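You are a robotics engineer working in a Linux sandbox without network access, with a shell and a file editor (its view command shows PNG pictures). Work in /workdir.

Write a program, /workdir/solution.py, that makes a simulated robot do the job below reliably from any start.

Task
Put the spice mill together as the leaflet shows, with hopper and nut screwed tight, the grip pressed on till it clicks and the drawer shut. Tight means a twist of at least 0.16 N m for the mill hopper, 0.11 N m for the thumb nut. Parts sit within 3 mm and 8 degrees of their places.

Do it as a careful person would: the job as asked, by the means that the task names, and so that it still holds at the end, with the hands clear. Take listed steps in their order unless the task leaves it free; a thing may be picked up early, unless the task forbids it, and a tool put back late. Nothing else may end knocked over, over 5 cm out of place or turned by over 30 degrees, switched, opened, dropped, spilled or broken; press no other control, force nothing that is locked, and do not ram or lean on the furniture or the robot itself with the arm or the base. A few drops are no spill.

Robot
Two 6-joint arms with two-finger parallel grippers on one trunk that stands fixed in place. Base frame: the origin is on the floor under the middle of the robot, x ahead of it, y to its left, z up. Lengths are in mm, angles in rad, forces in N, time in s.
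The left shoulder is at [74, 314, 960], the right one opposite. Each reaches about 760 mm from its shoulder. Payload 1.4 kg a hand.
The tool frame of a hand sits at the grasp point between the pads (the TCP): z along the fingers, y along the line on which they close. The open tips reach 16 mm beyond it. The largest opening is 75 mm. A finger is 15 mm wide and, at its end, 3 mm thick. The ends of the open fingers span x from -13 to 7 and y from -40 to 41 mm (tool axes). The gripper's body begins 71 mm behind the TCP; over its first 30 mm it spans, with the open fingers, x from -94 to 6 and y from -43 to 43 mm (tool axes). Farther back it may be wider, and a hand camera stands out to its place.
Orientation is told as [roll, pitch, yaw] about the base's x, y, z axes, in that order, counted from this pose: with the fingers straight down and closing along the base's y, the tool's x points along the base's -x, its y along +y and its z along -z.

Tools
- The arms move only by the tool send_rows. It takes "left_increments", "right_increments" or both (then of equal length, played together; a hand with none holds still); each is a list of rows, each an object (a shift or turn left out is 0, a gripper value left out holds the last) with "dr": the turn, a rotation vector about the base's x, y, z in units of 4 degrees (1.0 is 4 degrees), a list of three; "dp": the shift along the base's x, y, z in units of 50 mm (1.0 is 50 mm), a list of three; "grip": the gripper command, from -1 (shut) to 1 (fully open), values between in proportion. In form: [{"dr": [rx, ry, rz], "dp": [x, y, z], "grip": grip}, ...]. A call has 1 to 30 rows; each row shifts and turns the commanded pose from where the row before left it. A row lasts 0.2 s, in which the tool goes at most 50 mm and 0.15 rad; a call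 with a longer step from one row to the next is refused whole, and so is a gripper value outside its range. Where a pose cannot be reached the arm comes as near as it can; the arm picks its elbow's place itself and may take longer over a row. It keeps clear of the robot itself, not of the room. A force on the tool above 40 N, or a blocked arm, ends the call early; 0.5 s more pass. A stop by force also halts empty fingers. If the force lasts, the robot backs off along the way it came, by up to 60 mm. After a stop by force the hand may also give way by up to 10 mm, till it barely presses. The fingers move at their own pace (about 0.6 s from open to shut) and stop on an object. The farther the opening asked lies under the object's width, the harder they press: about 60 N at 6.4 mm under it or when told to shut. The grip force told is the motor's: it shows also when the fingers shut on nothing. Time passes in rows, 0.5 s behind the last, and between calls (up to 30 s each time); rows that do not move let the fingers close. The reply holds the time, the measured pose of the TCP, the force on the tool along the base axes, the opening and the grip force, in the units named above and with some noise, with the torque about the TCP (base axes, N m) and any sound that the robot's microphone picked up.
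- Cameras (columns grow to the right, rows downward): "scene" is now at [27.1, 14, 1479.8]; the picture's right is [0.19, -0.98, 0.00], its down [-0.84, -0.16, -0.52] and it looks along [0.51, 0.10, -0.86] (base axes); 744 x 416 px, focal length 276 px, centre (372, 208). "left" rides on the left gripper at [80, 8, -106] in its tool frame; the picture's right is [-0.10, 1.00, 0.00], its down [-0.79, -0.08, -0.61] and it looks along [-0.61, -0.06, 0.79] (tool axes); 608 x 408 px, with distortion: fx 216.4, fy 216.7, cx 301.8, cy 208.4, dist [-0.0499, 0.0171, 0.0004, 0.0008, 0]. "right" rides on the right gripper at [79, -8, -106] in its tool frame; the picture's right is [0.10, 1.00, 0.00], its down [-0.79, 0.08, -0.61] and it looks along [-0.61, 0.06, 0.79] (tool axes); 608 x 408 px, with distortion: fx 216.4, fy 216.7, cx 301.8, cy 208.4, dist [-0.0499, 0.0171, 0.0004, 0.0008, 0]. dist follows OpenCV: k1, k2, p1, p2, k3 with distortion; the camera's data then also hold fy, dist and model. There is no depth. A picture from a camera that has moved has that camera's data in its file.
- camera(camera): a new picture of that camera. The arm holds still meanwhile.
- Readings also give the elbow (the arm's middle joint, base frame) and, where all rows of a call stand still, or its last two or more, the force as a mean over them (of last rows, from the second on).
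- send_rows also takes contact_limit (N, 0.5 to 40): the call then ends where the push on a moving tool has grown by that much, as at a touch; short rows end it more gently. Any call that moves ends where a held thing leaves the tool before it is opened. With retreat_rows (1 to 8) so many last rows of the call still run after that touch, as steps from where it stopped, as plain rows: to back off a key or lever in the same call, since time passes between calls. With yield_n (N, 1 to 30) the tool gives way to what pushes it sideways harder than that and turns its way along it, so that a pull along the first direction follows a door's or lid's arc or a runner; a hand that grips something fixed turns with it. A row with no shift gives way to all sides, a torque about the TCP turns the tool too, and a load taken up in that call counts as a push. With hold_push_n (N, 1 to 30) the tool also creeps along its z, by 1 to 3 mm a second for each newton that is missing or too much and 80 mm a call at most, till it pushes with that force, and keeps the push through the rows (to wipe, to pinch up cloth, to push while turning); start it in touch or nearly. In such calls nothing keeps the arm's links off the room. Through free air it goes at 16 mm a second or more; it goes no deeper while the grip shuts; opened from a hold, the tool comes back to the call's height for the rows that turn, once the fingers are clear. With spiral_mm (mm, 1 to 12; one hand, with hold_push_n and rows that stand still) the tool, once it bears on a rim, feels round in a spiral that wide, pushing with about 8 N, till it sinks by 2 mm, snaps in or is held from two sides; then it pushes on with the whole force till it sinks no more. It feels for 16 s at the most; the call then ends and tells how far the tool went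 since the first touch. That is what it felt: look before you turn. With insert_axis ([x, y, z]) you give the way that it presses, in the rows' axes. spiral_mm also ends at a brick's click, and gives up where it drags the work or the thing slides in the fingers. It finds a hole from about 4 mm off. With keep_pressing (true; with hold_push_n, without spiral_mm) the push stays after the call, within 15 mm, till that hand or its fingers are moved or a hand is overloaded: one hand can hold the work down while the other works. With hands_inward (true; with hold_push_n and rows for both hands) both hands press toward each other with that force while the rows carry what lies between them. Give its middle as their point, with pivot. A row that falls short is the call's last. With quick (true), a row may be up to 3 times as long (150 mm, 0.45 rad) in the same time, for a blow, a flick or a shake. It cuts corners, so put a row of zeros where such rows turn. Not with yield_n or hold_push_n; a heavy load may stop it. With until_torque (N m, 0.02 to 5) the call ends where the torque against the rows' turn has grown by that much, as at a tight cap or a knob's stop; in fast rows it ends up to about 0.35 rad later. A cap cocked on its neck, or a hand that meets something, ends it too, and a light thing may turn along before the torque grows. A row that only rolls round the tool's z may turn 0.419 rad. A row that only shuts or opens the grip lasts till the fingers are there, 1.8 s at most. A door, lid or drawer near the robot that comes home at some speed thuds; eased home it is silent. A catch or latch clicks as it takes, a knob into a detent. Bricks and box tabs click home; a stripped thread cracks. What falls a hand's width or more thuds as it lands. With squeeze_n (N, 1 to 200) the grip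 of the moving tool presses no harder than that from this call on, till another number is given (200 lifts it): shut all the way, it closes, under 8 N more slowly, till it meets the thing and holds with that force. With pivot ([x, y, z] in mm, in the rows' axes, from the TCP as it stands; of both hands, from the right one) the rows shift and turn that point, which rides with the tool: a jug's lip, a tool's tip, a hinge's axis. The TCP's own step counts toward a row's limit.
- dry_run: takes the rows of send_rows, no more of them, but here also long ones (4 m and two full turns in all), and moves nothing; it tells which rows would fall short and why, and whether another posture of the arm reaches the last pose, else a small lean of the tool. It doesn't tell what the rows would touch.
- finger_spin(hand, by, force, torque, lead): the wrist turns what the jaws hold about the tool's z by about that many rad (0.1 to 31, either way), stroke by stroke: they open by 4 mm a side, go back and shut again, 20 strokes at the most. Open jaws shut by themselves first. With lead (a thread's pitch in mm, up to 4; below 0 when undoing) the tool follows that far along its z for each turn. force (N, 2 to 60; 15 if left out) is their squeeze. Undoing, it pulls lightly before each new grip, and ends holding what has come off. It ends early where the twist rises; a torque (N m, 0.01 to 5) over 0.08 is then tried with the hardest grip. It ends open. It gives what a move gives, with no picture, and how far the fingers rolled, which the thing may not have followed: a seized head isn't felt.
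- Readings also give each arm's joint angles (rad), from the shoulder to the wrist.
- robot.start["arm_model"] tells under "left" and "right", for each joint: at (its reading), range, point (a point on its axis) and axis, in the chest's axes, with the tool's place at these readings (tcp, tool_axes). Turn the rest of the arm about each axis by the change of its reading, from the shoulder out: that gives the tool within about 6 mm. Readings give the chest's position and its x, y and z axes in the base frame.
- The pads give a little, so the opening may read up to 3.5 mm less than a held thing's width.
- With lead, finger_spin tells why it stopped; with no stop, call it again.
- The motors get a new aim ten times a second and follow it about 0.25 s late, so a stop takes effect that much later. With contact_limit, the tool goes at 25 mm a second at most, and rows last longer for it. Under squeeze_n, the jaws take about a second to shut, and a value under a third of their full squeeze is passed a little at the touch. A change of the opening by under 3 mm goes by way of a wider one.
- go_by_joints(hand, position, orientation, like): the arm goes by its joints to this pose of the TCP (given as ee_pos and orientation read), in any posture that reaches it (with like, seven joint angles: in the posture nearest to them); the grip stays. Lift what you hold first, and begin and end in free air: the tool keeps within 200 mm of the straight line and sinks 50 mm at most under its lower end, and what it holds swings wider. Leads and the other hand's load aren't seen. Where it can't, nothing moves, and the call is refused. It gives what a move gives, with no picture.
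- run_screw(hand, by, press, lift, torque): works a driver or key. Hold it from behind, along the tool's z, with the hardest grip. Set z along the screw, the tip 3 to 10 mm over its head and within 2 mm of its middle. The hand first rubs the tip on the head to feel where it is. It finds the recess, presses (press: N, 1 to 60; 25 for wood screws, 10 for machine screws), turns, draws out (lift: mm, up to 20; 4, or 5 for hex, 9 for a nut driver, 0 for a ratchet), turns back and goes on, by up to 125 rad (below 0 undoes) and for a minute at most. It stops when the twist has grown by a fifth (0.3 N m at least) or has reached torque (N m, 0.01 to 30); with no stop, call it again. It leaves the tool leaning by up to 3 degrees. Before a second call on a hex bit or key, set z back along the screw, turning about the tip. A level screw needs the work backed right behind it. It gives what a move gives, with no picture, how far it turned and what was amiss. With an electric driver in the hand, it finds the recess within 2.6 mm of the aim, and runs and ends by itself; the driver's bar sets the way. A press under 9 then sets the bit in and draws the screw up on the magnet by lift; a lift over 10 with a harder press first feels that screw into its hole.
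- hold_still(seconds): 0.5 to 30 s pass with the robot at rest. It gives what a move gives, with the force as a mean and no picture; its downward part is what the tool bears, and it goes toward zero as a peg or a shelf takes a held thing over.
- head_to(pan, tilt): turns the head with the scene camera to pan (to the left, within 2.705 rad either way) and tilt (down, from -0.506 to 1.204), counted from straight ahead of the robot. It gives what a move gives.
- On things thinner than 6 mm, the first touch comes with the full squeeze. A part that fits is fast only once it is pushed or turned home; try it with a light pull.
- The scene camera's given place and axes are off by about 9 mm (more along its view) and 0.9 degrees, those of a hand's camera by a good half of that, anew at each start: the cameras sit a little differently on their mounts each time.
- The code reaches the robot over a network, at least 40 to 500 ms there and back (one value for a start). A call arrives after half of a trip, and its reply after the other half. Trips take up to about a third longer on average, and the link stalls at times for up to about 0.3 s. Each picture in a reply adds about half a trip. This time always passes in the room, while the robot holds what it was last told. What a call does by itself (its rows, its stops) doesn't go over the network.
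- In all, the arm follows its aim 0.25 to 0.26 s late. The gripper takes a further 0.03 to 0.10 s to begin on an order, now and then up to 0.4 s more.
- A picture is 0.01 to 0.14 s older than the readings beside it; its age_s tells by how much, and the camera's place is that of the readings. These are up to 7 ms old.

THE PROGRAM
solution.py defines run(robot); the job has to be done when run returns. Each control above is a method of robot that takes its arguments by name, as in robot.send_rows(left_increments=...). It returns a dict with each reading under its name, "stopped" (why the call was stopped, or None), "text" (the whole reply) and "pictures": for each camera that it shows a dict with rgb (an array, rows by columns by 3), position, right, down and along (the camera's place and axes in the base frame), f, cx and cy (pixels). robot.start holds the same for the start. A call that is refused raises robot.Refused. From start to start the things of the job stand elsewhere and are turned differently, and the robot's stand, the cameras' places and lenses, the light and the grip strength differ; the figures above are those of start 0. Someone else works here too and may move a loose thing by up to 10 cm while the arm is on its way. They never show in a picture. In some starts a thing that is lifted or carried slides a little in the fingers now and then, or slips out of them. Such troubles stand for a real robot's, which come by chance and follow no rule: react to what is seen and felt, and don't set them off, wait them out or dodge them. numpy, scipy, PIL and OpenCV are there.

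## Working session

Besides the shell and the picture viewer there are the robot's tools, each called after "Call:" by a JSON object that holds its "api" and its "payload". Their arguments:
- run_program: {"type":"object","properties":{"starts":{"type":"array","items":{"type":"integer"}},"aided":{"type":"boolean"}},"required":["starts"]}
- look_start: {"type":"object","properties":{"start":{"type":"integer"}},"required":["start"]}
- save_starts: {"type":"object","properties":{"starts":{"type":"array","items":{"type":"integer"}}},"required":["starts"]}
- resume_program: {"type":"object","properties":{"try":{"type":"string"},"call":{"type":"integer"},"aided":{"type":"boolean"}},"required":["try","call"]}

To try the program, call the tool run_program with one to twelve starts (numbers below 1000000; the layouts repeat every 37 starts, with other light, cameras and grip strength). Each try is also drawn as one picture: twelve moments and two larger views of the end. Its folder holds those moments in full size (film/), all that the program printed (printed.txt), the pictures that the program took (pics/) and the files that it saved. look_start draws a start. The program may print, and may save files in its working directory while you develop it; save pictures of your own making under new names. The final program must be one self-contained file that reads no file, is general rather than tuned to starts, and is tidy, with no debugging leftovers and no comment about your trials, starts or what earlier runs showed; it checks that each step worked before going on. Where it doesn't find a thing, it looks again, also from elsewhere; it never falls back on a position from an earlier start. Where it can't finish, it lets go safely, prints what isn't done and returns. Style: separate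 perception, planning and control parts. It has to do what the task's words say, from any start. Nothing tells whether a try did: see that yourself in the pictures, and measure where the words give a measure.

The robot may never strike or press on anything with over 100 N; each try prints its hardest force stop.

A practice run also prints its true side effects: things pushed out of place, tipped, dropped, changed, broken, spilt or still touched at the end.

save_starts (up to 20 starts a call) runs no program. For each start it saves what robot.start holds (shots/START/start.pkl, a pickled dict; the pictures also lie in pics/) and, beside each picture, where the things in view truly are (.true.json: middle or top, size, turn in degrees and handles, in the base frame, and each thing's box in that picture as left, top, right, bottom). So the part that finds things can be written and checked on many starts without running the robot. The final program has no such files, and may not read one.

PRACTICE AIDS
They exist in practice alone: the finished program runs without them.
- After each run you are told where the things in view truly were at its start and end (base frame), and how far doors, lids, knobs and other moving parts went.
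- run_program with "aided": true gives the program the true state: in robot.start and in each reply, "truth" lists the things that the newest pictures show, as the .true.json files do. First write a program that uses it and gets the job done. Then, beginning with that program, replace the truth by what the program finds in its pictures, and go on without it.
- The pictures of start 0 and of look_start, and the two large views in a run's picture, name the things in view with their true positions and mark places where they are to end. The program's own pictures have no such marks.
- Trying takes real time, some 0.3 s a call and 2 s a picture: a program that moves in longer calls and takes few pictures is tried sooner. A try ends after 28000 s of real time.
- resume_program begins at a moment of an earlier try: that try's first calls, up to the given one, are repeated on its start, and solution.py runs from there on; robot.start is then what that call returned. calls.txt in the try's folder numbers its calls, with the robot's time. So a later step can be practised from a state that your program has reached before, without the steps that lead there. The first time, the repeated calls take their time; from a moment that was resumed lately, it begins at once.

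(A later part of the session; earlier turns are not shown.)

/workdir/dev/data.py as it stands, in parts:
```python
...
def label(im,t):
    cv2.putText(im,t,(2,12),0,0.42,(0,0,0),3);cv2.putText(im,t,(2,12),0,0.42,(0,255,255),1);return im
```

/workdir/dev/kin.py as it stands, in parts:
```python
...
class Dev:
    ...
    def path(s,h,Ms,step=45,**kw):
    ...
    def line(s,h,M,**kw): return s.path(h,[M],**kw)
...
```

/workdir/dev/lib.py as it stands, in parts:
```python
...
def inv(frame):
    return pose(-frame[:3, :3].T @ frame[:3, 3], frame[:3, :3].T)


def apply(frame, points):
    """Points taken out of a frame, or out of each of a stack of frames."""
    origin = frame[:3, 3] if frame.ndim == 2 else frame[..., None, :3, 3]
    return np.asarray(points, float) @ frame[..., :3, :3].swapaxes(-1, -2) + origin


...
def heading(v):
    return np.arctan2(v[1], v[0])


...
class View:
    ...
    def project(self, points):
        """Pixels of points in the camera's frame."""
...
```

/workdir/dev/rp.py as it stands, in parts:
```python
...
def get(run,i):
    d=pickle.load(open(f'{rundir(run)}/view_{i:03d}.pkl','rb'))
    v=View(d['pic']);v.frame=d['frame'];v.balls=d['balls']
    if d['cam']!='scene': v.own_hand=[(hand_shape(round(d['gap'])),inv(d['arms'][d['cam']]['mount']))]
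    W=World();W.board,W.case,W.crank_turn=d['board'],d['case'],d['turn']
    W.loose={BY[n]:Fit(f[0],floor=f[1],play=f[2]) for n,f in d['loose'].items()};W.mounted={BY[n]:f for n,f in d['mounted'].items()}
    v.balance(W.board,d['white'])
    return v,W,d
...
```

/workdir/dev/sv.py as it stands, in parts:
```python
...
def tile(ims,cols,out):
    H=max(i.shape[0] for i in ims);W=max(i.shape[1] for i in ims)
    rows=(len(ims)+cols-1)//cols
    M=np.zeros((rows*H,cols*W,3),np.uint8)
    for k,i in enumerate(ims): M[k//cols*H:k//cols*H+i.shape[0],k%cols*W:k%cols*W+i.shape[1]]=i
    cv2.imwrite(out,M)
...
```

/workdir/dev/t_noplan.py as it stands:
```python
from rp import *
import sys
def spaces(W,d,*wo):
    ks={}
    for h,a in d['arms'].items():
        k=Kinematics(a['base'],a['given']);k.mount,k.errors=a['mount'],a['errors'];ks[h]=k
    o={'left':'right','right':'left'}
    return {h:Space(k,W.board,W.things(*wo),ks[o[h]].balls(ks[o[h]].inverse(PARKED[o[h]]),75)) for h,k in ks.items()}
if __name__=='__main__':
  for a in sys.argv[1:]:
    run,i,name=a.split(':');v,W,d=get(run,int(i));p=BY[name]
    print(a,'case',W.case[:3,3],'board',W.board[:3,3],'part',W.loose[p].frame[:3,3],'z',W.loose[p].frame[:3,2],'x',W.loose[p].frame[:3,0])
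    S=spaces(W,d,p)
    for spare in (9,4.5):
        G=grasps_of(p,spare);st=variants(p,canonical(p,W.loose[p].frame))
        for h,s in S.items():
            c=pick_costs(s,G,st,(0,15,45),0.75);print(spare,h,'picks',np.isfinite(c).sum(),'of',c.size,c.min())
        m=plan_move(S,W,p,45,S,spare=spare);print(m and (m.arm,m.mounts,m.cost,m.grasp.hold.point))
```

```bash
cd /workdir; sed -n 300,672p src/p6_job.py
```

```text
        for bearing in (0, 0.6):
            for view in self.look_at(apply(world.case, CASE.middle), 260, bearing):
                fit = track(view, shape, world.case, spread((5, 5, 1), (0.004, 0.004, 0.04)), world.things(*members))
                if fit.score > FOUND:
                    world.case = levelled(fit.frame)
                    return
        raise Impasse("the mill's case is not to be found")

    def sight_lying(self, arm, part):
        """A close look at a loose part; tells whether it still lies as it was thought to."""
        world, view = self.world, self.body.look(arm.name)
        known, others = world.loose[part], world.things(part)
        if part in world.screwed:
            known.frame = self.sight_mill(view) @ world.on_thread(part)
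            return True
        fit = sharpened(view, part.shape, rest_on_floor(view, part.shape, known, others), others)
        spy.found(world, part, fit, "close")  #dev
        if fit.floor is not None and (part is not spindle or fit.score < part.clear):
            middle = apply(inv(world.board) @ known.frame, part.shape.middle)[:2]
            reach = 12 if fit.score > part.clear else 50
            rival = locate([view], part.shape, lambda point: ways_to_lie(part, world.board, point),
                           (world.board, middle - reach, middle + reach), others, 2)
            rival = rival if rival.frame is None else sharpened(view, part.shape, rival, others)
            if rival.score > 1.06 * fit.score:
                fit = rival
                spy.found(world, part, fit, "RIVAL")  #dev
        before = fit  #dev
        fit = right_way_up(view, part, fit, others)
        if before is not fit: spy.log("FLIPPED %.2f > %.2f" % (before.support, fit.support))  #dev
        if fit.score < part.clear - (0.15 if fit.support > 0.7 else 0.05):
            self.missed_at[part].append(apply(known.frame, part.shape.middle))
            self.lose(part)
            return False
        world.loose[part] = fit
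        return True

    def sight_held(self, arm, view):
        """Finds how the part sits in the fingers, which it may have slid in."""
        part, expected, others = arm.part, arm.held_pose, self.world.things()
        closing = arm.pose[:3, 1]
        ahead = unit(np.cross(closing, Z))
        axes = np.array([ahead, closing, np.cross(ahead, closing)]).T
        pads = apply(arm.pose, 8 * Z)
        lever = apply(expected, part.shape.middle) - pads
        fit = rated(refine([(view, part.shape, others)], expected,
                           spread((2.5, 0.5, 3), (0.012, 0.03, 0.012), axes, lever)), view, part.shape, others)
        slid = track(view, part.shape, expected, spread((3, 0.5, 6), (0.02, 0.2, 0.03), axes, lever), others)
        spy.held(self.world, arm, expected, fit, slid)  #dev
        if slid.score > max(1.05 * fit.score, 0.48) and norm(step_between(expected, slid.frame, pads)[:3]) < 20:
            fit = slid
        if fit.score > 0.35:
            arm.grasp = inv(right_way_up(view, part, fit, others).frame) @ arm.pose

    def sight_mill(self, view):
        """The case's pose as the arm that took this picture has it from there."""
        world = self.world
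        shape, members = world.mill()
        others = world.things(*members) + [(arm.part.shape, arm.held_pose)
                                           for arm in self.body.arms.values() if arm.part]
        fit = refine([(view, shape, others)], world.case, spread(2.0, (0.003, 0.003, 0.015)),
                     (4, 3, 2, 1.3, 0.9, 0.8))
        spy.mill(world, None, fit)  #dev
        if fit.support < 0.5 and visibility(view, CASE, world.case, others) < 0.15:
            return world.case
        if fit.support < 0.5:
            wide = track(view, shape, world.case, spread((8, 8, 2), (0.003, 0.003, 0.08)), others, 5)
            spy.mill(world, None, wide)  #dev
            if wide.support > fit.support + 0.1:
                fit, world.case = wide, levelled(wide.frame)
        if fit.support < 0.35:
            raise Setback("the mill is not where it was")
        return fit.frame

    def sight_mounted(self, view, case, part):
        """Finds a part anywhere on its way into its seat; the fit is in the case's frame."""
        others, way = self.world.things(part, case=case), -Y if part is drawer else Z
        seats = case @ shifted(self.world.seat(part) @ self.world.droop(part),
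                               np.arange(0, part.entry + 1, 6)[:, None] * way)
        seats = sorted(seats[1:], key=lambda seat: -overlap(view, part.shape, seat, others, 2))[:2] + [seats[0]]
        prior = spread(1.5 + 2 * abs(way), 0.04, case[:3, :3])
        fit = max((rated(refine([(view, part.shape, others)], seat, prior, (4, 3, 2, 1.3, 0.9, 0.8)),
                         view, part.shape, others) for seat in seats), key=lambda fit: fit.score)
        fit.frame = inv(case) @ fit.frame
        return fit

    def sight_crank(self, view, case):
        """Finds which way the mounted crank points; tells whether it is seen on its seat."""
        world = self.world
        seats = case @ spun(np.radians(np.arange(-60, 61, 3))) @ world.seat(crank) @ world.droop(crank)
        fit = best_of(view, CRANK, seats, lambda seat: spread(0.7, (0.01, 0.025, 0.03), seat[:3, :3],
                                                              seat[:3, :3] @ CRANK.middle),
                      world.things(crank, grip, case=case))
        spy.crank(world, case, fit)  #dev
        if fit.support > 0.5:
            world.mounted[crank] = inv(case) @ fit.frame
            world.crank_turn = heading(world.mounted[crank][:3, 0])
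        return fit.support > 0.5

    def look_at_crank(self, arm):
        """Finds the crank's direction with this hand's camera; gives the case's pose as seen."""
        view = self.body.look(arm.name)
        case = self.sight_mill(view)
        self.sight_crank(view, case)
        if grip in self.world.mounted:
            self.world.mounted[grip] = self.world.seat(grip)
        return case


class Assembler:
    """Does the steps of the leaflet one by one, and checks each."""

    def __init__(self, robot):
        self.body, self.world = Body(robot), World()
        self.mover = Mover(self.body, self.world)
        self.observer = Observer(self.body, self.world, self.mover)
        self.done = []
        spy.job = self  #dev

    def assemble(self):
        for arm in self.body.arms.values():
            arm.set_gap(75)
        self.persist(self.observer.survey)
        for part in PARTS:
            self.body.clicked = False
            self.persist(self.install, part)
            self.done.append(part)
        self.persist(self.point_crank)
        self.persist(self.inspect)

    def persist(self, step, *parts):
        """Repeats a step until it has worked, and sorts things out after each setback."""
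        for setbacks in range(8):
            self.mover.whim = 1.5 * (setbacks > 1)
            try:
                if setbacks:
                    self.free_hands()
                return step(*parts)
            except Setback as setback:
                print(f"Trying again: {setback}.")
                spy.setback(setback)  #dev
        raise Impasse("too many setbacks")

    def free_hands(self):
        """Puts down what the hands hold, or lets go of it where it is fast, and lifts them off."""
        world = self.world
        for part in world.screwed.keys() - world.mounted.keys():
            world.loose.pop(part, None)
            self.observer.last_seen[part] = world.case[:3, 3]
        if self.body.clicked and nut in self.done:
            world.mounted[grip] = world.seat(grip)
        for arm in sorted(self.body.arms.values(), key=lambda arm: arm.part is None):
            if arm.part in world.screwed or arm.part in world.mounted:
                arm.release()
            if arm.part:
                self.mover.rise(arm, self.lift_for(arm.part, arm.held_pose))
                self.put_away(arm)
            elif arm.pose[2, 3] < BOARD_TOP + 215:
                arm.set_gap(min(75, arm.gap + 16))
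                self.mover.rise(arm, 60)

    def install(self, part):
        """Brings a part to its seat, by as many moves as that takes."""
        world = self.world
        for _ in range(10):
            if part in world.mounted:
                return self.shut_drawer() if part is drawer else None
            self.observer.check_table()
            if part in world.mounted:
                continue
            if part not in world.loose:
                raise Setback(f"the {part.name} is not to be found")
            move = self.plan(part)
            spy.move(move)  #dev
            arm = self.body.arms[move.arm]
            if not self.take(arm, move):
                continue
            if move.part in world.screwed:
                self.fasten(arm, arm.held_pose)
                continue
            self.mover.rise(arm, self.lift_for(move.part, move.start))
            spy.tumble(self, arm)  #dev
            if not move.mounts:
                self.put_down(arm, move.end)
            elif part is drawer:
                self.insert_drawer(arm, move.end)
            elif part is grip:
                self.fasten(arm, self.press_on(arm, move.end))
            else:
                self.fasten(arm, self.put_on(arm, move.end))
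        raise Setback(f"the {part.name} doesn't get to the mill")

    def lift_for(self, part, frame):
        """How far a part has to rise to come free of whatever guides it."""
        local = inv(self.world.case) @ frame
        seat = self.world.seat(part)
        if norm((local - seat)[:2, 3]) < 25 and part is not drawer:
            return max(HOVER, seat[2, 3] + part.entry + 15 - local[2, 3])
        return HOVER

    def plan(self, part):
        """The next move toward mounting a part, which may be to set another one aside."""
        world, mover = self.world, self.mover
        in_lane = [other for other, fit in world.loose.items() if part is drawer
                   and other not in (drawer, spindle) and world.in_lane(other.shape, fit.frame)]
        spaces = goals = mover.spaces(part)
        if part is crank:
            world.crank_turn = plan_crank_turn(spaces, world)
        if part is nut:
            _, name, _, beside = plan_steadying(spaces, world.case @ world.mounted[crank])
            goals = {name: beside} if name else spaces
        here = pose(apply(world.loose[part].frame, part.shape.middle))
        ranges = {other: norm(apply(inv(here) @ fit.frame, other.shape.middle)) for other, fit in world.loose.items()}
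        neighbours = [other for other in sorted(ranges, key=ranges.get)
                      if other not in (part, spindle) and ranges[other] < 130]
        for moved in in_lane + [part] + neighbours:
            for spare in (9.0, 4.5):
                lift = self.lift_for(moved, world.loose[moved].frame)
                move = (plan_move(spaces, world, part, lift, goals, spare=spare) if moved is part else
                        plan_move(mover.spaces(moved), world, moved, lift, avoid=[(AROUND, here)], spare=spare))
                if move:
                    return move
        self.observer.lose(part)
        raise Setback(f"there is no way to take the {part.name} where it seems to lie")

    def take(self, arm, move):
        """Takes hold as planned; False if the part turns out to lie so that a new plan is due."""
        world, part, grasp = self.world, move.part, move.grasp
        self.mover.park(self.body.other(arm))
        self.mover.set_gap(arm, max(grasp.gap, 50))
        self.mover.travel(arm, shifted(move.start @ grasp.frame, HOVER * Z))
        if not self.observer.sight_lying(arm, part):
            return False
        found = world.loose[part].frame
        found = aligned(move.start, found) if part.is_round else found
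        change = step_between(move.start, found, apply(found, part.shape.middle))
        floor, free = self.mover.space(arm, part).clearances(arm.kin.inverse(found @ grasp.frame)[None], grasp.gap)
        if norm(change[:3]) > 18 or norm(change[3:]) > 0.3 or not (floor[0] > -3 and free[0] > 0):
            return False
        self.pinch(arm, part, found, grasp, max(0, -floor[0]))
        self.observer.lose(part)
        return True

    @staticmethod
    def come_down(arm, target, gap):
        """Lowers the empty hand onto a pose; gives by how much it misses that."""
        arm.set_gap(gap)
        arm.settle(shifted(target, 20 * Z), 2.0)
        arm.glide(target, pace=7)
        if 1.8 < norm((arm.pose - target)[:3, 3]) < 8:
            arm.learn_sag()
            arm.glide(target)
        miss = (arm.pose - target)[:3, 3]
        if norm(miss) > 4.5:
            raise Setback("the fingers met something on their way down")
        return miss

    def pinch(self, arm, part, frame, grasp, higher=0.0):
        """Comes down on a part from above and shuts the fingers on it."""
        target = shifted(frame @ grasp.frame, higher * Z)
        miss = self.come_down(arm, target, grasp.gap)
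        in_tool = target[:3, :3].T @ (miss + higher * Z)
        arm.close_on(part, grasp.frame @ pose(in_tool * [1, 0, 1]), grasp.hold.width)
        arm.taken_at = arm.pose
        spy.picked(self.world, arm, miss)  #dev

    def carry(self, arm, frame):
        """Takes the held part to a pose in free air."""
        part = arm.part
        try:
            self.mover.travel(arm, frame @ arm.grasp)
        finally:
            self.observer.last_seen[part] = arm.pose[:3, 3]

    def put_down(self, arm, rest):
        world, part = self.world, arm.part
        self.carry(arm, shifted(rest, 35 * Z))
        self.observer.sight_held(arm, self.body.look(arm.name))
        target = (aligned(arm.held_pose, rest) if part.is_round else rest) @ arm.grasp
        if arm.kin.slack(arm.kin.inverse(target)) < 0:
            target = shifted(arm.pose, (BOARD_TOP - apply(arm.held_pose, part.shape.corners)[:, 2].min()) * Z)
        arm.settle(shifted(target, 10 * Z), 2.5)
        arm.glide(shifted(target, -3 * Z), pace=5)
        upright = rest[2, 2] > 0.99
        world.loose[part] = Fit(target @ inv(arm.grasp), floor=BOARD_TOP, play=0.004 if upright else 0.1)
        arm.release()
        self.mover.rise(arm, HOVER)
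        if not upright:
            self.observer.sight_lying(arm, part)

    def put_away(self, arm):
        """Lays the held part on the nearest free spot that the arm can reach with it, or else back
        where it was taken from."""
        part = arm.part
        rests = np.concatenate([rest_poses(self.world, part, [roll])
                                for roll in (0,) * (part is not spindle) + part.rolls])
        rests = variants(part, rests).reshape(-1, 4, 4)
        grasp = Grasp(part.holds[0], 0, min(75, arm.width + 14), arm.grasp)
        costs = pick_costs(self.mover.space(arm), [grasp], rests, (0, HOVER), 0.75)[0]
        costs += norm(rests[:, :3, 3] - arm.pose[:3, 3], axis=1) / 200 + 3 * (1 - rests[:, 2, 2])
        if np.isfinite(costs).any():
            return self.put_down(arm, rests[costs.argmin()])
        self.carry(arm, shifted(arm.taken_at, HOVER * Z) @ inv(arm.grasp))
        arm.glide(shifted(arm.taken_at, Z), pace=6)
        arm.release()
        self.mover.rise(arm, HOVER)

    def sight_seat(self, arm):
        """Looks at the held part and the mill.  Gives the case's pose as seen, and the pose that
        the part is to go to: its seat, or for the drawer the start of its way in."""
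        world, part, view = self.world, arm.part, self.body.look(arm.name)
        self.observer.sight_held(arm, view)
        case = self.observer.sight_mill(view)
        goal = case @ world.seat(part)
        if arm.held_pose[2, 2] < 0.5:
            raise Setback(f"the {part.name} is the wrong way up")
        if part is drawer:
            goal = drawer_way(case, drawer_side(world.case, arm.kin))[0]
        if part is grip:
            self.observer.sight_crank(view, case)
            goal[:3, 3] = apply(case @ world.mounted[crank], (grip.seat - crank.seat)[:3, 3])
        return case, aligned(arm.held_pose, goal) if part.is_round else goal

    def line_up(self, arm, height):
        """Holds the part this high over its goal, and looks until a picture shows it there."""
        for _ in range(3):
            case, goal = self.sight_seat(arm)
            change = step_between(arm.held_pose, shifted(goal, height * Z), arm.pose[:3, 3])
            if norm(change[:2]) < 6 and abs(change[2]) < 8 and norm(change[3:]) < 0.07:
                break
            arm.settle(shifted(goal, height * Z) @ arm.grasp, 2.5)
        return case, goal

    def insert_drawer(self, arm, start):
        """Slides the drawer into its opening as far as the fingers that hold it allow."""
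        world = self.world
        self.carry(arm, shifted(start, HOVER * Z))
        arm.settle(shifted(start, 20 * Z) @ arm.grasp, 3)
        for _ in range(3):
            case, _ = self.line_up(arm, 20)
            way = drawer_way(case, drawer_side(world.case, arm.kin)) @ arm.grasp
            free = np.isfinite(self.mover.space(arm).costs(way, 75))
            way = way[:7 + int(free[7]) + int(free[7:].all())]
            arm.settle(shifted(way[0], 3 * Z))
            for stretch in (way[:7], way[6:]):
                arm.glide(*stretch[:-1], shifted(stretch[-1], 2 * case[:3, 1]), pace=3.5)
                out = drawer.seat[1, 3] - (inv(case) @ arm.held_pose)[1, 3]
                if out > DRAWER.high[1] - 15 or len(way) == 7:
                    break
            spy.log("drawer out %.1f way %d F %s" % (out, len(way), arm.reading("ft_force")))  #dev
            if out < DRAWER.high[1] - 15:
                world.mounted[drawer] = shifted(drawer.seat, -out * Y)
                arm.release()
                return self.mover.rise(arm, HOVER)
            arm.glide(shifted(arm.pose, -8 * case[:3, 1]), way[0], shifted(way[0], 20 * Z), pace=6)
        raise Setback("the drawer doesn't go into its opening")

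    def shut_drawer(self):
        """Pushes the drawer in by its knob until it stops where it is shut."""
        world, observer = self.world, self.observer
        for _ in range(4):
            out = drawer.seat[1, 3] - world.mounted[drawer][1, 3]
            name, grasp, left = plan_shutting(self.mover.spaces(drawer), world.case, out)
            if name is None:
                raise Impasse("the drawer's knob is out of reach")
            arm = self.body.arms[name]
            self.mover.park(self.body.other(arm))
            self.mover.set_gap(arm, max(grasp.gap, 55))
            self.mover.travel(arm, shifted(world.case @ world.mounted[drawer] @ grasp.frame, HOVER * Z))
            view = self.body.look(name)
            case = observer.sight_mill(view)
            fit = observer.sight_mounted(view, case, drawer)
            spy.log("knob %s gap %.0f p%.0f left %.0f: seen %.2f %s, thought out %.1f" % (name, grasp.gap, np.degrees(grasp.pitch), left, fit.score, fit.frame[:3, 3].round(1), out))  #dev
            point = np.array(grasp.hold.point)
```

```bash
cd /workdir; grep -n "LEAFLET\|^TABLE\|^SLAB\|^BOARD" src/*.py; grep -n "collar = \|collar=" -A4 src/p2_models.py; cd dev; python3 t_noplan.py 040_start368:44:collar 040_start368:45:collar 2>&1 | tail -20; cat t_why.py
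```

```text
src/p2_models.py:7:TABLE_TOP, BOARD_TOP = 740.0, 752.0
src/p2_models.py:10:BOARD = Shape(box((-170, 170), (-320, 320), (-0.1, 0), CREAM))
src/p2_models.py:11:SLAB = Shape(box((-170, 170), (-320, 320), (-40, 0), CREAM))
src/p2_models.py:13:TABLE = np.array([[-210.0, -475.0], [240.0, 560.0]])
src/p2_models.py:16:LEAFLET = Shape(Hull([[x + 0.25 * z, y, z] for x in (200, 400) for y in (-250, 250)
src/p4_planning.py:37:        fixed = [] if self.board is None else [(LEAFLET, self.board),
src/p4_planning.py:199:               for shape, frame in space.things if shape in (CASE, LEAFLET)):
114:collar = Part("collar", COLLAR, pose(143.3 * Z), 38, (Hold((0, 0, 8), 29.4, 11),), (SIDE,), leeway=7)
115-crank = Part("crank", CRANK, pose(156.3 * Z), 25,
116-             (Hold((24, 0, 8), 11.2, 11, ALONG), Hold((42, 0, 8), 11.2, 11, ALONG, 0.4),
117-              Hold((0, 0, 9), 20.4, 11, tuple(np.radians([-157.5, -22.5, 22.5, 157.5])), 0.6),
118-              Hold((CRANK_REACH, 0, 20), 7.8, 11, ACROSS, 2.2), Hold(CRANK_ARM, 8.5, 11, ALONG, 0.3, SIDE)),
040_start368:44:collar case [447.96  61.53 752.  ] board [396.43  61.47 752.  ] part [661.78 334.36 738.27] z [-0. -0.  1.] x [ 1. -0.  0.]
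9 left picks 0 of 576 inf
9 right picks 0 of 576 inf
None
4.5 left picks 0 of 576 inf
4.5 right picks 0 of 576 inf
None
Traceback (most recent call last):
  File "/workdir/dev/t_noplan.py", line 12, in <module>
    print(a,'case',W.case[:3,3],'board',W.board[:3,3],'part',W.loose[p].frame[:3,3],'z',W.loose[p].frame[:3,2],'x',W.loose[p].frame[:3,0])
                                                             ~~~~~~~^^^
KeyError: Part(name='collar', shape=<lib.Shape object at 0x7f068a1e7d40>, seat=array([[  1. ,   0. ,   0. ,   0. ],
       [  0. ,   1. ,   0. ,   0. ],
       [  0. ,   0. ,   1. , 143.3],
       [  0. ,   0. ,   0. ,   1. ]]), entry=38, holds=(Hold(point=(0, 0, 8), width=29.4, depth=11, spins=(0.0,), cost=0.0, roll=0.0),), rolls=(1.5707963267948966,), is_round=True, thread=None, leeway=7, clear=0.55)
from t_noplan import *
run,i,name=sys.argv[1].split(':');v,W,d=get(run,int(i));p=BY[name]
S=spaces(W,d,p);st=variants(p,canonical(p,W.loose[p].frame))
print('case yaw',np.degrees(heading(W.case[:3,0])))
for h,s in S.items():
  rows=[]
  for g in grasps_of(p,4.5):
    T=st@g.frame;pitch=np.arctan2(-T[:,2,0],-T[:,2,2]);ok=(pitch>-1)&(pitch<1.4)&(abs(T[:,2,1])<0.9)
    if not ok.any(): continue
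    q=s.kin.inverse(T[ok]);sl=s.kin.slack(q);r=sl>-0.05
    if not r.any(): continue
    fl,fr=s.clearances(q[r],g.gap)
    for a in zip(pitch[ok][r],T[ok][r][:,2,1],sl[r],fl,fr): rows.append((min(a[3]+0.5,a[4]-1,(a[2]-0.04)*50),g.hold.point,np.round(a,2)))
  rows.sort(key=lambda r:-r[0])
  print(h);[print('  ',r[1:]) for r in rows[:6]]
```

```bash
cd /workdir; sed -n 1,140p src/p2_models.py; cd dev; python3 t_why.py 040_start368:44:collar; python3 - <<'E'
from rp import *
v,W,d=get('040_start368',44)
print(np.round(inv(W.board)@W.loose[collar].frame,1)); print(np.degrees(heading(W.board[:3,0])))
E
grep -n "leaflet\|Leaflet" -i ../shots/0/pics/*.true.json | head -3
```

```text
# ======================================================================================
# Models of the things and of the robot
# ======================================================================================

TABLE_TOP, BOARD_TOP = 740.0, 752.0
UNKNOWN, CREAM, SLATE, BLACK, REDWOOD, BEECH, BRASS, RED, IRON, STEEL = range(10)

BOARD = Shape(box((-170, 170), (-320, 320), (-0.1, 0), CREAM))
SLAB = Shape(box((-170, 170), (-320, 320), (-40, 0), CREAM))
# Lowest and highest x and y of the part of the table that things can lie on, from the board.
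TABLE = np.array([[-210.0, -475.0], [240.0, 560.0]])
BLOCK = Shape(box((-22.2, 22.2), (-22.2, 22.2), (0, 14), BEECH))
BLOCK_ON_BOARD, BLOCK_FLOOR = pose([90, 160, 0]), 6.0
LEAFLET = Shape(Hull([[x + 0.25 * z, y, z] for x in (200, 400) for y in (-250, 250)
                      for z in (-12, 280)], UNKNOWN))

# The case stands on its origin, under the mill's axis; the drawer goes in along its y.
CASE_TOP = Shape(box((-58, 58), (-58, 58), (66.5, 76.2), REDWOOD))
CASE = Shape(box((-69.6, 69.6), (-74.6, 64.6), (0.8, 12.1), BLACK),
             box((-52, -29.4), (-52, 52), (12.1, 66.5), REDWOOD),
             box((29.4, 52), (-52, 52), (12.1, 66.5), REDWOOD),
             box((-29.4, 29.4), (-52, 52), (52, 66.5), REDWOOD),
             box((-29.4, 29.4), (39, 52), (12.1, 52), REDWOOD),
             *CASE_TOP.solids,
             Lathe([(3.4, 76.2), (24.75, 76.2), (24.75, 88), (21.75, 88), (21.75, 76.5),
                    (3.4, 76.5)], BLACK))
DRAWER = Shape(box((-28.2, -24.2), (0, 88), (0, 38.5), BEECH),
               box((24.2, 28.2), (0, 88), (0, 38.5), BEECH),
               box((-24.2, 24.2), (0, 4), (0, 38.5), BEECH),
               box((-24.2, 24.2), (84, 88), (0, 38.5), BEECH),
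               box((-24.2, 24.2), (4, 84), (0, 4), BEECH),
               box((-29, 29), (-8, 0), (0, 44), REDWOOD),
               Lathe([(0, 0), (4, 0), (4, 8), (9, 11), (9, 17), (6, 21), (0, 21)], BRASS,
                     pose([0, -8, 22.6], about(0, np.pi / 2))))
RING = Shape(Lathe([(14.2, 0), (21, 0), (21, 24), (17.4, 24)], IRON))
SPINDLE = Shape(Lathe([(0, 0), (3, 0), (3, 8), (14, 8), (14, 11.8), (7.1, 27.7), (5.08, 27.7),
                       (5.08, 88.3), (3.7, 88.3), (3.7, 102), (2.9, 102), (2.9, 113), (0, 113)],
                      STEEL))
HOPPER = Shape(Lathe([(25, 0), (29, 0), (29, 50), (26, 50), (26, 31), (18, 25), (18, 11.5),
                      (25, 11.5)], BRASS))
COVER = Shape(Lathe([(5.5, 0), (25, 0), (25, 4), (29, 4), (29, 7.7), (10.65, 10.2), (10.65, 21),
                     (5.5, 21)], BLACK))
COLLAR = Shape(Lathe([(5.45, 0), (14.7, 0), (14.7, 10.8), (5.45, 10.8)], RED))
CRANK_REACH, CRANK_DROOP, CRANK_ARM = 70.0, 0.09, (35, 0, 5)
CRANK = Shape(Lathe([(4, 0), (11, 0), (11, 14), (4, 14)], BLACK),
              box((9, 62), (-5.6, 5.6), (0.8, 9.3), BLACK),
              Lathe([(0, 0.3), (10, 0.3), (10, 10.2), (0, 10.2)], BLACK, pose(CRANK_REACH * X)),
              Lathe([(0, 10.2), (3.9, 10.2), (3.9, 27.5), (0, 27.5)], STEEL, pose(CRANK_REACH * X)))
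NUT = Shape(Lathe([(3.5, 0), (12, 0), (12, 13.3), (9.2, 18.5), (0, 21.3), (0, 10), (3.5, 10)], BRASS))
GRIP = Shape(Lathe([(4, 0), (8.9, 0), (8.9, 20), (14, 24), (14, 34), (8.3, 39), (0, 39), (0, 18),
                    (4, 18)], BEECH))


@dataclass(eq=False)
class Hold:
    """A way to pinch a part: the point between the pads, and how far beyond the TCP it lies.  With
    `roll` it is for a part that lies on its side."""
    point: tuple
    width: float
    depth: float
    spins: tuple = (0.0,)
    cost: float = 0.0
    roll: float = 0.0


@dataclass(eq=False)
class Thread:
    """A right-hand thread, the twist (N m) that it is tightened to, and in what steps (rad)."""
    length: float
    lead: float
    twist: float
    step: float

    @property
    def angle(self):
        return 2 * np.pi * self.length / self.lead


@dataclass(eq=False)
class Part:
    """A loose part.  `seat` is its place in the case's frame, and from `entry` above that on it
    is guided; let go of within `leeway` of it, it drops into place.  `rolls` are the turns about
    its x in which it can also lie.  `clear` is the score from which a find of it is believed."""
    name: str
    shape: Shape
    seat: np.ndarray
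    entry: float
    holds: tuple
    rolls: tuple
    is_round: bool = True
    thread: Thread = None
    leeway: float = 2.8
    clear: float = 0.55


ALONG, ACROSS = (0.0, np.pi), (np.pi / 2, -np.pi / 2)
SIDE, HEAD = np.pi / 2, np.pi
drawer = Part("drawer", DRAWER, pose([0, -52, 12.3]), 80,
              (Hold((0, 10, 26), 56.4, 6, ACROSS), Hold((0, 28, 26), 56.4, 6, ACROSS, 0.3),
               Hold((0, 48, 26), 56.4, 6, ACROSS, 0.4), Hold((0, 72, 26), 56.4, 6, ACROSS, 1.0),
               Hold((0, -2, 38), 12, 11, ALONG, 2.0), Hold((0, 86, 30), 4, 8, ALONG, 2.5)),
              (-SIDE, HEAD), False)
ring = Part("ring burr", RING, pose(76.3 * Z), 12,
            (Hold((0, 0, 20), 42, 11), Hold((0, 0, 12), 42, 10, cost=0.8)), (SIDE, HEAD), leeway=6.5)
spindle = Part("spindle", SPINDLE, pose(68.3 * Z), 32,
               (Hold((0, 0, 70), 10.2, 4), Hold((0, 0, 50), 10.2, 10, cost=0.8)), (1.68,),
               leeway=4.5, clear=0.48)
hopper = Part("hopper", HOPPER, pose(77 * Z), 104, (Hold((0, 0, 38), 58, 4),), (SIDE, HEAD),
              thread=Thread(5, 2.5, 0.36, 0.028))
cover = Part("cover", COVER, pose(122.5 * Z), 59,
             (Hold((0, 0, 18), 21.3, 11), Hold((0, 0, 6.5), 58, 11, cost=2.0)), (2.5,))
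collar = Part("collar", COLLAR, pose(143.3 * Z), 38, (Hold((0, 0, 8), 29.4, 11),), (SIDE,), leeway=7)
crank = Part("crank", CRANK, pose(156.3 * Z), 25,
             (Hold((24, 0, 8), 11.2, 11, ALONG), Hold((42, 0, 8), 11.2, 11, ALONG, 0.4),
              Hold((0, 0, 9), 20.4, 11, tuple(np.radians([-157.5, -22.5, 22.5, 157.5])), 0.6),
              Hold((CRANK_REACH, 0, 20), 7.8, 11, ACROSS, 2.2), Hold(CRANK_ARM, 8.5, 11, ALONG, 0.3, SIDE)),
             (-SIDE, SIDE), False, leeway=4, clear=0.51)
nut = Part("thumb nut", NUT, pose(170 * Z), 12, (Hold((0, 0, 10), 23.2, 11),), (SIDE, HEAD),
           thread=Thread(6.35, 1.0, 0.23, 0.07))
grip = Part("grip", GRIP, pose([CRANK_REACH, 0, 164]), 20, (Hold((0, 0, 29), 28, 7),), (1.36, HEAD))
KNOB = tuple(Hold((0, -24, 22.6), 18, 11, tuple(np.add(ACROSS, skew)), 2 * abs(skew))
             for skew in (0, -0.3, 0.3))
PARTS = (drawer, ring, spindle, hopper, cover, collar, crank, nut, grip)

# A finger's outline at five heights: z, x of its front, x of its back, inner face, thickness.
FINGER = [(16, 5.7, -4.3, 0, 3), (6, 5.7, -13.5, -0.2, 4.55), (-16, 7.9, -32.3, 0.8, 7.4),
          (-44, 6.3, -58.2, 2.7, 21.1), (-60, 6, -94, 2.7, 24)]
# Balls (x, y, z, radius) that cover one finger, from its inner face, and the rest of the hand.
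FINGER_BALLS = np.array([
    (-2.5, 1.5, 14, 2), (4, 1.5, 14, 2), (-11, 2, 6, 2.5), (-4, 2, 6, 2.5), (3.5, 2, 6, 2.5),
    (-20, 3, -5, 3), (-8, 3, -5, 3), (4, 3, -5, 3), (-29, 4, -16, 4), (-12, 4, -16, 4),
    (4, 4, -16, 4), (-41, 6, -30, 5), (-20, 7, -30, 6), (0, 8, -30, 7), (-54, 7, -44, 6),
    (-28, 10, -44, 9), (-4, 12, -44, 11), (-86, 6, -60, 10), (-60, 10, -60, 12),
    (-32, 12, -60, 14), (-8, 14, -60, 14)])
HAND_BALLS = np.array(
    [(x, y, -92, 23) for x in (-72, -44, -16) for y in (-22, 22)]
    + [(-44, 0, -125, 42), (-44, 0, -166, 42), (25, 0, -125, 18), (55, 0, -128, 18)]
    + [(x, y, z, 16) for x, z in ((79, -121), (94, -109)) for y in (-15, 15)])
case yaw -90.57679846921907
left
   ((0, 0, 8), array([  0.78,   0.  ,   0.34,  -0.71, -11.37]))
   ((0, 0, 8), array([  0.78,   0.  ,   0.67,  -0.71, -13.98]))
   ((0, 0, 8), array([  0.78,   0.  ,   0.85,  -6.95, -14.79]))
   ((0, 0, 8), array([ -0.78,  -0.  ,   0.03, -16.58,  -0.95]))
   ((0, 0, 8), array([  0.79,   0.  ,   0.94,  -7.04, -20.1 ]))
   ((0, 0, 8), array([ -0.52,  -0.  ,   0.04,   0.4 , -20.93]))
right
[[  1.   -0.   -0.  263. ]
 [  0.    1.   -0.  275.2]
 [  0.    0.    1.  -13.7]
 [  0.    0.    0.    1. ]]
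-0.49379510420444694
```

```bash
cd /workdir/dev; cat rp.py; ls ../runs | awk -F_ '{print $1}' | sort | uniq -c | tail -22; grep -n "^class View" -A45 ../src/p3_perception.py
```

```text
"""offline replay of view_NNN.pkl"""
from lib import *
import lib,pickle,glob,os,time
from sv import tile
from data import draw,label,NAMES
np.set_printoptions(precision=2,suppress=True,linewidth=170)
BY={p.name:p for p in PARTS}
def rundir(run): return glob.glob(f'/workdir/runs/{run}*')[0] if '_' not in run else f'/workdir/runs/{run}'
def get(run,i):
    d=pickle.load(open(f'{rundir(run)}/view_{i:03d}.pkl','rb'))
    v=View(d['pic']);v.frame=d['frame'];v.balls=d['balls']
    if d['cam']!='scene': v.own_hand=[(hand_shape(round(d['gap'])),inv(d['arms'][d['cam']]['mount']))]
    W=World();W.board,W.case,W.crank_turn=d['board'],d['case'],d['turn']
    W.loose={BY[n]:Fit(f[0],floor=f[1],play=f[2]) for n,f in d['loose'].items()};W.mounted={BY[n]:f for n,f in d['mounted'].items()}
    v.balance(W.board,d['white'])
    return v,W,d
def held(d):
    return [(BY[a['part']].shape,a['pose']@inv(a['grasp'])) for a in d['arms'].values() if a['part']]
if __name__=='__main__':
    import sys
    # rp.py out cols size mode run:idx,...   mode: full | mill | raw
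    out,cols,size,mode=sys.argv[1],int(sys.argv[2]),int(sys.argv[3]),sys.argv[4];ims=[]
    for a in sys.argv[5:]:
        run,idx=a.split(':')
        for t in idx.split(','):
            for i in range(int(t.split('-')[0]),int(t.split('-')[-1])+1):
                v,W,d=get(run,i)
                th=[t for t in W.things() if t[0] is not LEAFLET]+held(d)
                if mode=='raw': im=draw(v,[],size,False)
                elif mode=='full': im=draw(v,th,size,False)
                elif mode=='mill': im=draw(v,[(CASE,W.case)]+[(p.shape,W.case@f) for p,f in W.mounted.items()]+held(d),size)
                elif mode=='held': im=draw(v,held(d),size,pad=25)
                else: im=draw(v,[(BY[mode].shape,W.loose[BY[mode]].frame)],size,pad=30)
                ims.append(label(im,f'{run} {i} {d["cam"]}'))
    tile(ims,cols,out)
      1 019
      1 020
      1 021
      1 022
      1 023
      1 024
     12 025
      1 026
      6 027
     12 028
     12 029
      1 030
      1 031
      2 032
     12 033
     12 034
     12 035
     12 036
     12 037
     12 038
     12 039
     12 040
32:class View:
33-    """A picture, the pose it was taken from, and the parts of the robot that stand in it."""
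34-
35-    def __init__(self, picture):
36-        self.rgb = np.asarray(picture["rgb"], np.float32)
37-        self.given = self.frame = camera_frame(picture)
38-        self.focal = np.array([picture["f"], picture.get("fy", picture["f"])])
39-        self.centre = np.array([picture["cx"], picture["cy"]])
40-        self.lens = np.array(picture.get("dist", np.zeros(5)), float)
41-        self.own_hand, self.balls = [], np.zeros((0, 4))
42-        self.white = self.likeness = self.plain = None
43-
44-    def seen_from(self, frame):
45-        other = copy.copy(self)
46-        other.frame = frame
47-        return other
48-
49-    def project(self, points):
50-        """Pixels of points in the camera's frame."""
51-        x, y = np.moveaxis(points[..., :2] / np.maximum(points[..., 2:], 1e-3), -1, 0)
52-        k1, k2, p1, p2, _ = self.lens
53-        r = x * x + y * y
54-        gain = 1 + r * (k1 + k2 * r)
55-        return self.centre + self.focal * np.stack([x * gain + 2 * p1 * x * y + p2 * (r + 2 * x * x),
56-                                                    y * gain + 2 * p2 * x * y + p1 * (r + 2 * y * y)], -1)
57-
58-    def rays(self, pixels):
59-        matrix = np.array([[self.focal[0], 0, self.centre[0]], [0, self.focal[1], self.centre[1]], Z])
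60-        flat = cv2.undistortPoints(pixels.reshape(-1, 1, 2).astype(float), matrix, self.lens)[:, 0]
61-        return unit(np.c_[flat, np.ones(len(flat))])
62-
63-    def inside(self, pixels, border=3):
64-        return ((pixels > border) & (pixels < np.array(self.rgb.shape[1::-1]) - 1 - border)).all(-1)
65-
66-    def cast(self, things, rays):
67-        back = inv(self.frame)
68-        return cast([(shape, back @ frame) for shape, frame in things] + self.own_hand, rays)
69-
70-    def open_to(self, points, others):
71-        """Which points, in the camera's frame, are in the picture with nothing before them."""
72-        seen = self.inside(self.project(points))
73-        rays, ranges = unit(points[seen]), norm(points[seen], axis=-1)
74-        clear = self.cast(others, rays)[0] > ranges
75-        for *centre, radius in self.balls:
76-            along = rays @ centre
77-            clear &= (np.dot(centre, centre) - along ** 2 > radius ** 2) | (along < 0) | (along > ranges)
```

```bash
cd /workdir/dev; cat > t_leaf.py <<'E'
from rp import *
import sys
ims=[]
runs=sorted(glob.glob('../runs/040_*'))+sorted(glob.glob('../runs/038_*'))
for r in runs:
    run=os.path.basename(r)
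    for i in range(15,25):
        v,W,d=get(run,i)
        if d['cam']=='scene': break
    xs,ys=np.meshgrid(np.arange(300,140,-1.0),np.arange(300,-300,-1.0),indexing='ij')
    P=apply(W.board,np.stack([xs,ys,-12+0*xs],-1).reshape(-1,3))
    px=v.project(apply(inv(v.frame),P)).reshape(*xs.shape,2).astype(np.float32)
    im=cv2.remap(v.rgb,px[...,0],px[...,1],cv2.INTER_CUBIC).clip(0,255).astype(np.uint8).copy()
    for y in (-250,-200,200,250): cv2.line(im,(300-y,60),(300-y,120),(255,0,0),1)
    cv2.line(im,(0,100),(40,100),(255,0,0),1);cv2.line(im,(280,100),(320,100),(255,0,0),1);cv2.line(im,(560,100),(600,100),(255,0,0),1)
    ims.append(label(im,run))
tile(ims,3,'../v/a.png')
E
python3 t_leaf.py
```

```text
(no output)
```

View /workdir/v/a.png

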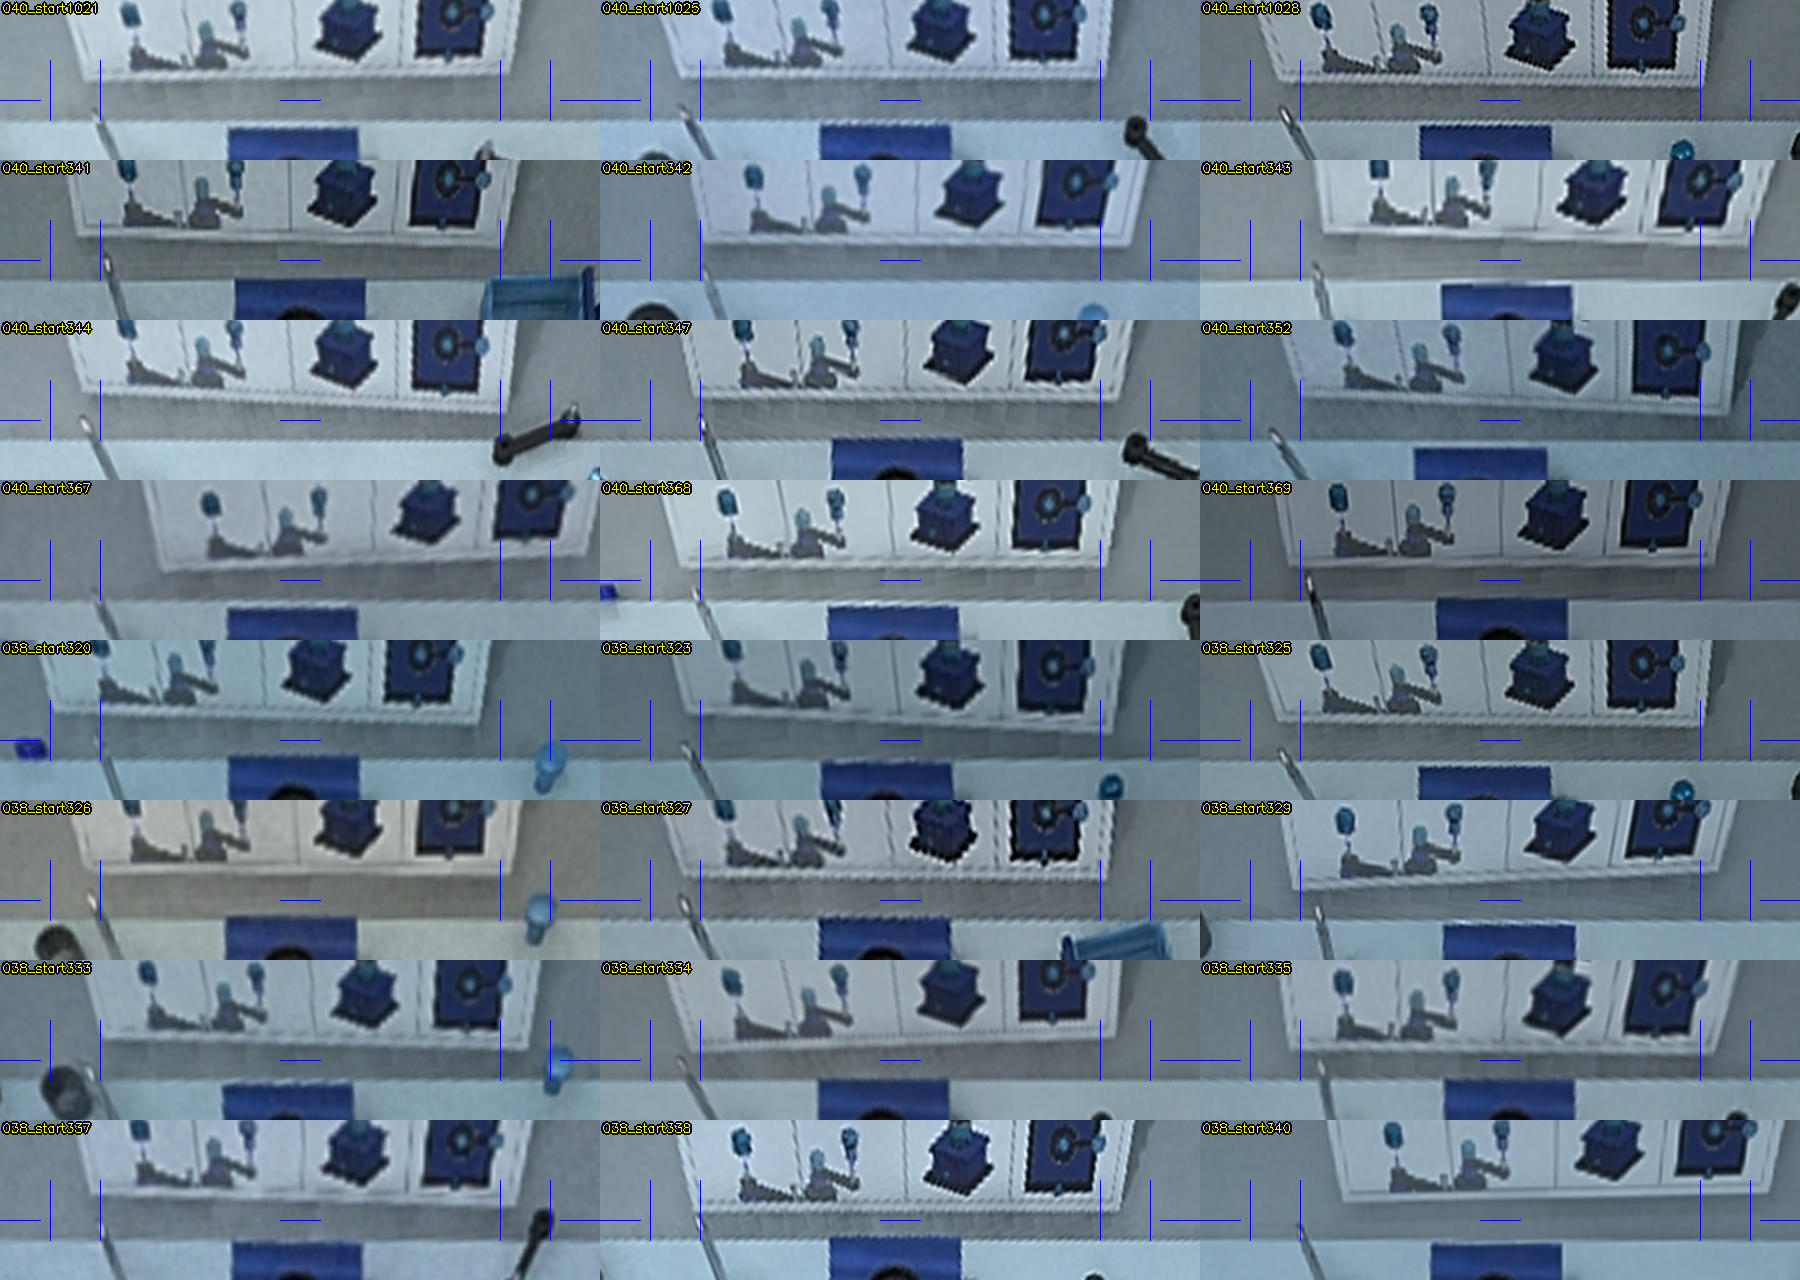

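```bash
cd /workdir; for s in 1021 1025 1028 352; do echo == $s; grep -v '^[23]' runs/040_start$s/log.txt | cut -c3-200 | grep -B5 -A6 "SETBACK"; done; cat dev/cl.py
```

```text
== 1021
 190s c70 #19 pushed: out -1.3 F [-2.6, -2.1, -0.7]
 200s c75 #20 MOVE ring burr left mount hold (0, 0, 20) pitch 30>30 gap 60 cost 0.5 to [439.  61. 828.]
 206s c78 #21 close ring burr 0.64 (0.73) at [510. 378. 762.] tilt 0 |true err [ 0.3 -0.7 -2.1] tilt 0
 212s c81 #21 picked gap 40.9 miss [0.9 0.2 1.2]
 216s c83 #21 STOP stopped in row 9 (left hand): the held thing left the tool; the commanded pose is now the measured one heard None
 216s c83 #21 SETBACK the ring burr slipped out of the fingers
 231s c90 #23 mill 0.81 [-2.   0.1  2.8] [ 0.02  0.14 -0.14]
 231s c90 #23 on mill? ring burr 0.40 [-1.4 -2.7 -6.2]
 237s c95 #25 find ring burr 0.78 (0.79) at [539. 230. 764.] tilt 0 |true err [0.  0.2 0. ] tilt 0
 237s c95 #25 MOVE ring burr left mount hold (0, 0, 20) pitch 30>30 gap 60 cost 1.6 to [439.  61. 828.]
 251s c100 #26 close ring burr 0.64 (0.77) at [539. 228. 763.] tilt 0 |true err [-0.1 -2.3 -0.5] tilt 0
 256s c103 #26 picked gap 41.0 miss [-0.5 -0.2 -0.5]
== 1025
 184s c75 #21 held 0.67 [ 1.3 -0.2  2.9] [-0.1 -0.8 -0.1]; wide 0.67 [ 1.4 -0.2  2.9] [-0.1 -0.9 -0.1] |true err [-1.5  0.6  2.6] tilt 1 dyaw 0.3 own tilt 0.7
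 184s c75 #21 mill 0.61 [-0.   0.3  0.1] [ 0.02  0.   -0.3 ]
 191s c77 #21 drawer out 71.0 way 7 F [-4.2, 0.5, 2.9]
 207s c83 #22 mill 0.82 [-3.7  2.5  3.6] [0.02 0.03 0.48]
 207s c83 #22 knob right gap 34 p-15 left 0: seen 0.58 [  -0.4 -121.2   10.5], thought out 71.0
 213s c88 #22 SETBACK the fingers met something on their way down
 219s c93 #23 mill 0.81 [-1.2  0.9  3.4] [0.03 0.07 0.14]
 219s c93 #23 knob right gap 34 p-15 left 0: seen 0.62 [  -4.1 -119.7   10.5], thought out 71.0
 227s c99 #23 picked gap 17.4 miss [-0.5 -0.9 -0.5]
 231s c100 #23 pushed: out 7.9 F [-4.0, -4.9, 0.8]
 251s c108 #24 mill 0.72 [0.9 1.4 1.7] [-0.15  0.07  1.02]
 251s c108 #24 knob left gap 34 p45 left 0: seen 0.68 [ -1.2 -62.   13.2], thought out 7.9
== 1028
 155s c56 #18 held 0.75 [ 0.8 -0.2  1.8] [ 0.2 -0.6  0.1]; wide 0.75 [ 0.8 -0.2  1.8] [ 0.2 -0.7  0.2] |true err [-1.3 -1.4  1.8] tilt 0 dyaw 0.2 own tilt 0.7
 155s c56 #18 mill 0.70 [ 0.  -1.8  1.3] [ 0.01  0.01 -0.13]
 164s c59 #18 drawer out 69.3 way 7 F [-3.2, 0.1, 0.6]
 180s c65 #19 mill 0.77 [-2.1 -2.1  3.1] [ 0.04 -0.12  0.22]
 180s c65 #19 knob right gap 34 p-15 left 0: seen 0.61 [   0.8 -119.8   10.4], thought out 69.3
 186s c70 #19 SETBACK the fingers met something on their way down
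 192s c75 #20 mill 0.79 [-0.9 -3.   2.5] [ 0.04 -0.13  0.03]
 192s c75 #20 knob right gap 34 p-15 left 0: seen 0.61 [  -4.4 -119.1   10.5], thought out 69.3
 200s c80 #20 picked gap 17.5 miss [-1.1  0.5 -1.3]
 204s c81 #20 pushed: out 13.6 F [-6.4, -7.0, 2.4]
 224s c89 #21 mill 0.75 [-0.2 -0.8  1.6] [-0.11 -0.07  0.03]
 224s c89 #21 knob left gap 34 p45 left 0: seen 0.70 [ -0.6 -67.1  12.5], thought out 13.6
== 352
 500s c205 #37 MOVE cover left mount hold (0, 0, 18) pitch 15>30 gap 39 cost 0.5 to [413. 176. 874.]
 508s c208 #38 close cover 0.71 (0.66) at [385. 523. 759.] tilt 14 |true err [-0.3  6.4  1.5] tilt 16
 514s c212 #38 picked gap 20.9 miss [ 0.6 -1.2  0.5]
 519s c214 #38 STOP None heard thud
 520s c215 #38 STOP stopped in row 2 (left hand): the held thing left the tool; the commanded pose is now the measured one heard None
 520s c215 #38 SETBACK the cover slipped out of the fingers
 537s c224 #41 find cover 0.66 (0.49) at [450. 380. 762.] tilt 0 |true err [ 3.5  2.9 -8.4] tilt 21
 537s c224 #41 MOVE cover left mount hold (0, 0, 18) pitch 30>30 gap 39 cost 0.6 to [413. 176. 874.]
 545s c227 #42 close cover 0.59 (0.46) at [447. 376. 763.] tilt 0 |true err [ 1.4 -0.5 -7. ] tilt 21
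 550s c230 #42 SETBACK the fingers met something on their way down
 557s c234 #43 MOVE cover left mount hold (0, 0, 18) pitch 15>15 gap 39 cost 2.7 to [413. 176. 874.]
 565s c237 #44 close cover 0.60 (0.46) at [444. 381. 761.] tilt 0 |true err [ 1.5  3.8 -8.9] tilt 20
 570s c240 #44 SETBACK the fingers met something on their way down
 579s c244 #45 MOVE cover left mount hold (0, 0, 18) pitch 15>15 gap 39 cost 2.9 to [413. 176. 874.]
 585s c247 #46 close cover 0.65 (0.53) at [448. 381. 770.] tilt 0 |true err [ 1.5  2.4 -0.3] tilt 20
 593s c252 #46 picked gap 20.3 miss [-0.4  1.4  2.2]
 601s c257 #47 held 0.69 [ 1.2  0.1 -3.6] [-0.  -2.4  0. ]; wide 0.80 [-0.2  0.1  0.3] [ -0.5 -19.   -0.1] |true err [ 1.8 -1.2 -1.3] tilt 18 own tilt 2.4
 601s c257 #47 mill 0.70 [ 0.5 -1.1  1.9] [-0.11  0.13 -0.18]
 604s c259 #48 held 0.77 [0.5 0.5 0.8] [-0.  -1.5 -0. ]; wide 0.76 [0.5 0.5 0.8] [ 0.  -1.7 -0.3] |true err [-2.1  1.2  3.8] tilt 1 own tilt 3.1
"""cl.py run arm c0 c1 : calls"""
from lib import *
import pickle,sys
np.set_printoptions(precision=1,suppress=True,linewidth=200)
def calls(run):
    o=[]
    with open(f'/workdir/runs/{run}/calls.pkl','rb') as f:
        while True:
            try: o.append(pickle.load(f))
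            except EOFError: return o
if __name__=='__main__':
    run,h,a,b=sys.argv[1:5];k=Kinematics(np.array([60.,300*SIDES[h],960]),np.eye(4))
    for c in calls(run):
        if int(a)<=c['c']<=int(b):
            d=c[h];s=step_between(d['cmd'],d['pose'],d['cmd'][:3,3])
            print(c['c'],'%.0f'%c['t'],d['pose'][:3,3],'q',np.degrees(k.inverse(d['pose'])).round().astype(int),'off',s[:3],np.degrees(s[3:]),'F',d['F'],'Mz',d['M'][2],'gap',d['gap'],(d['part'] or '')[:4])
```

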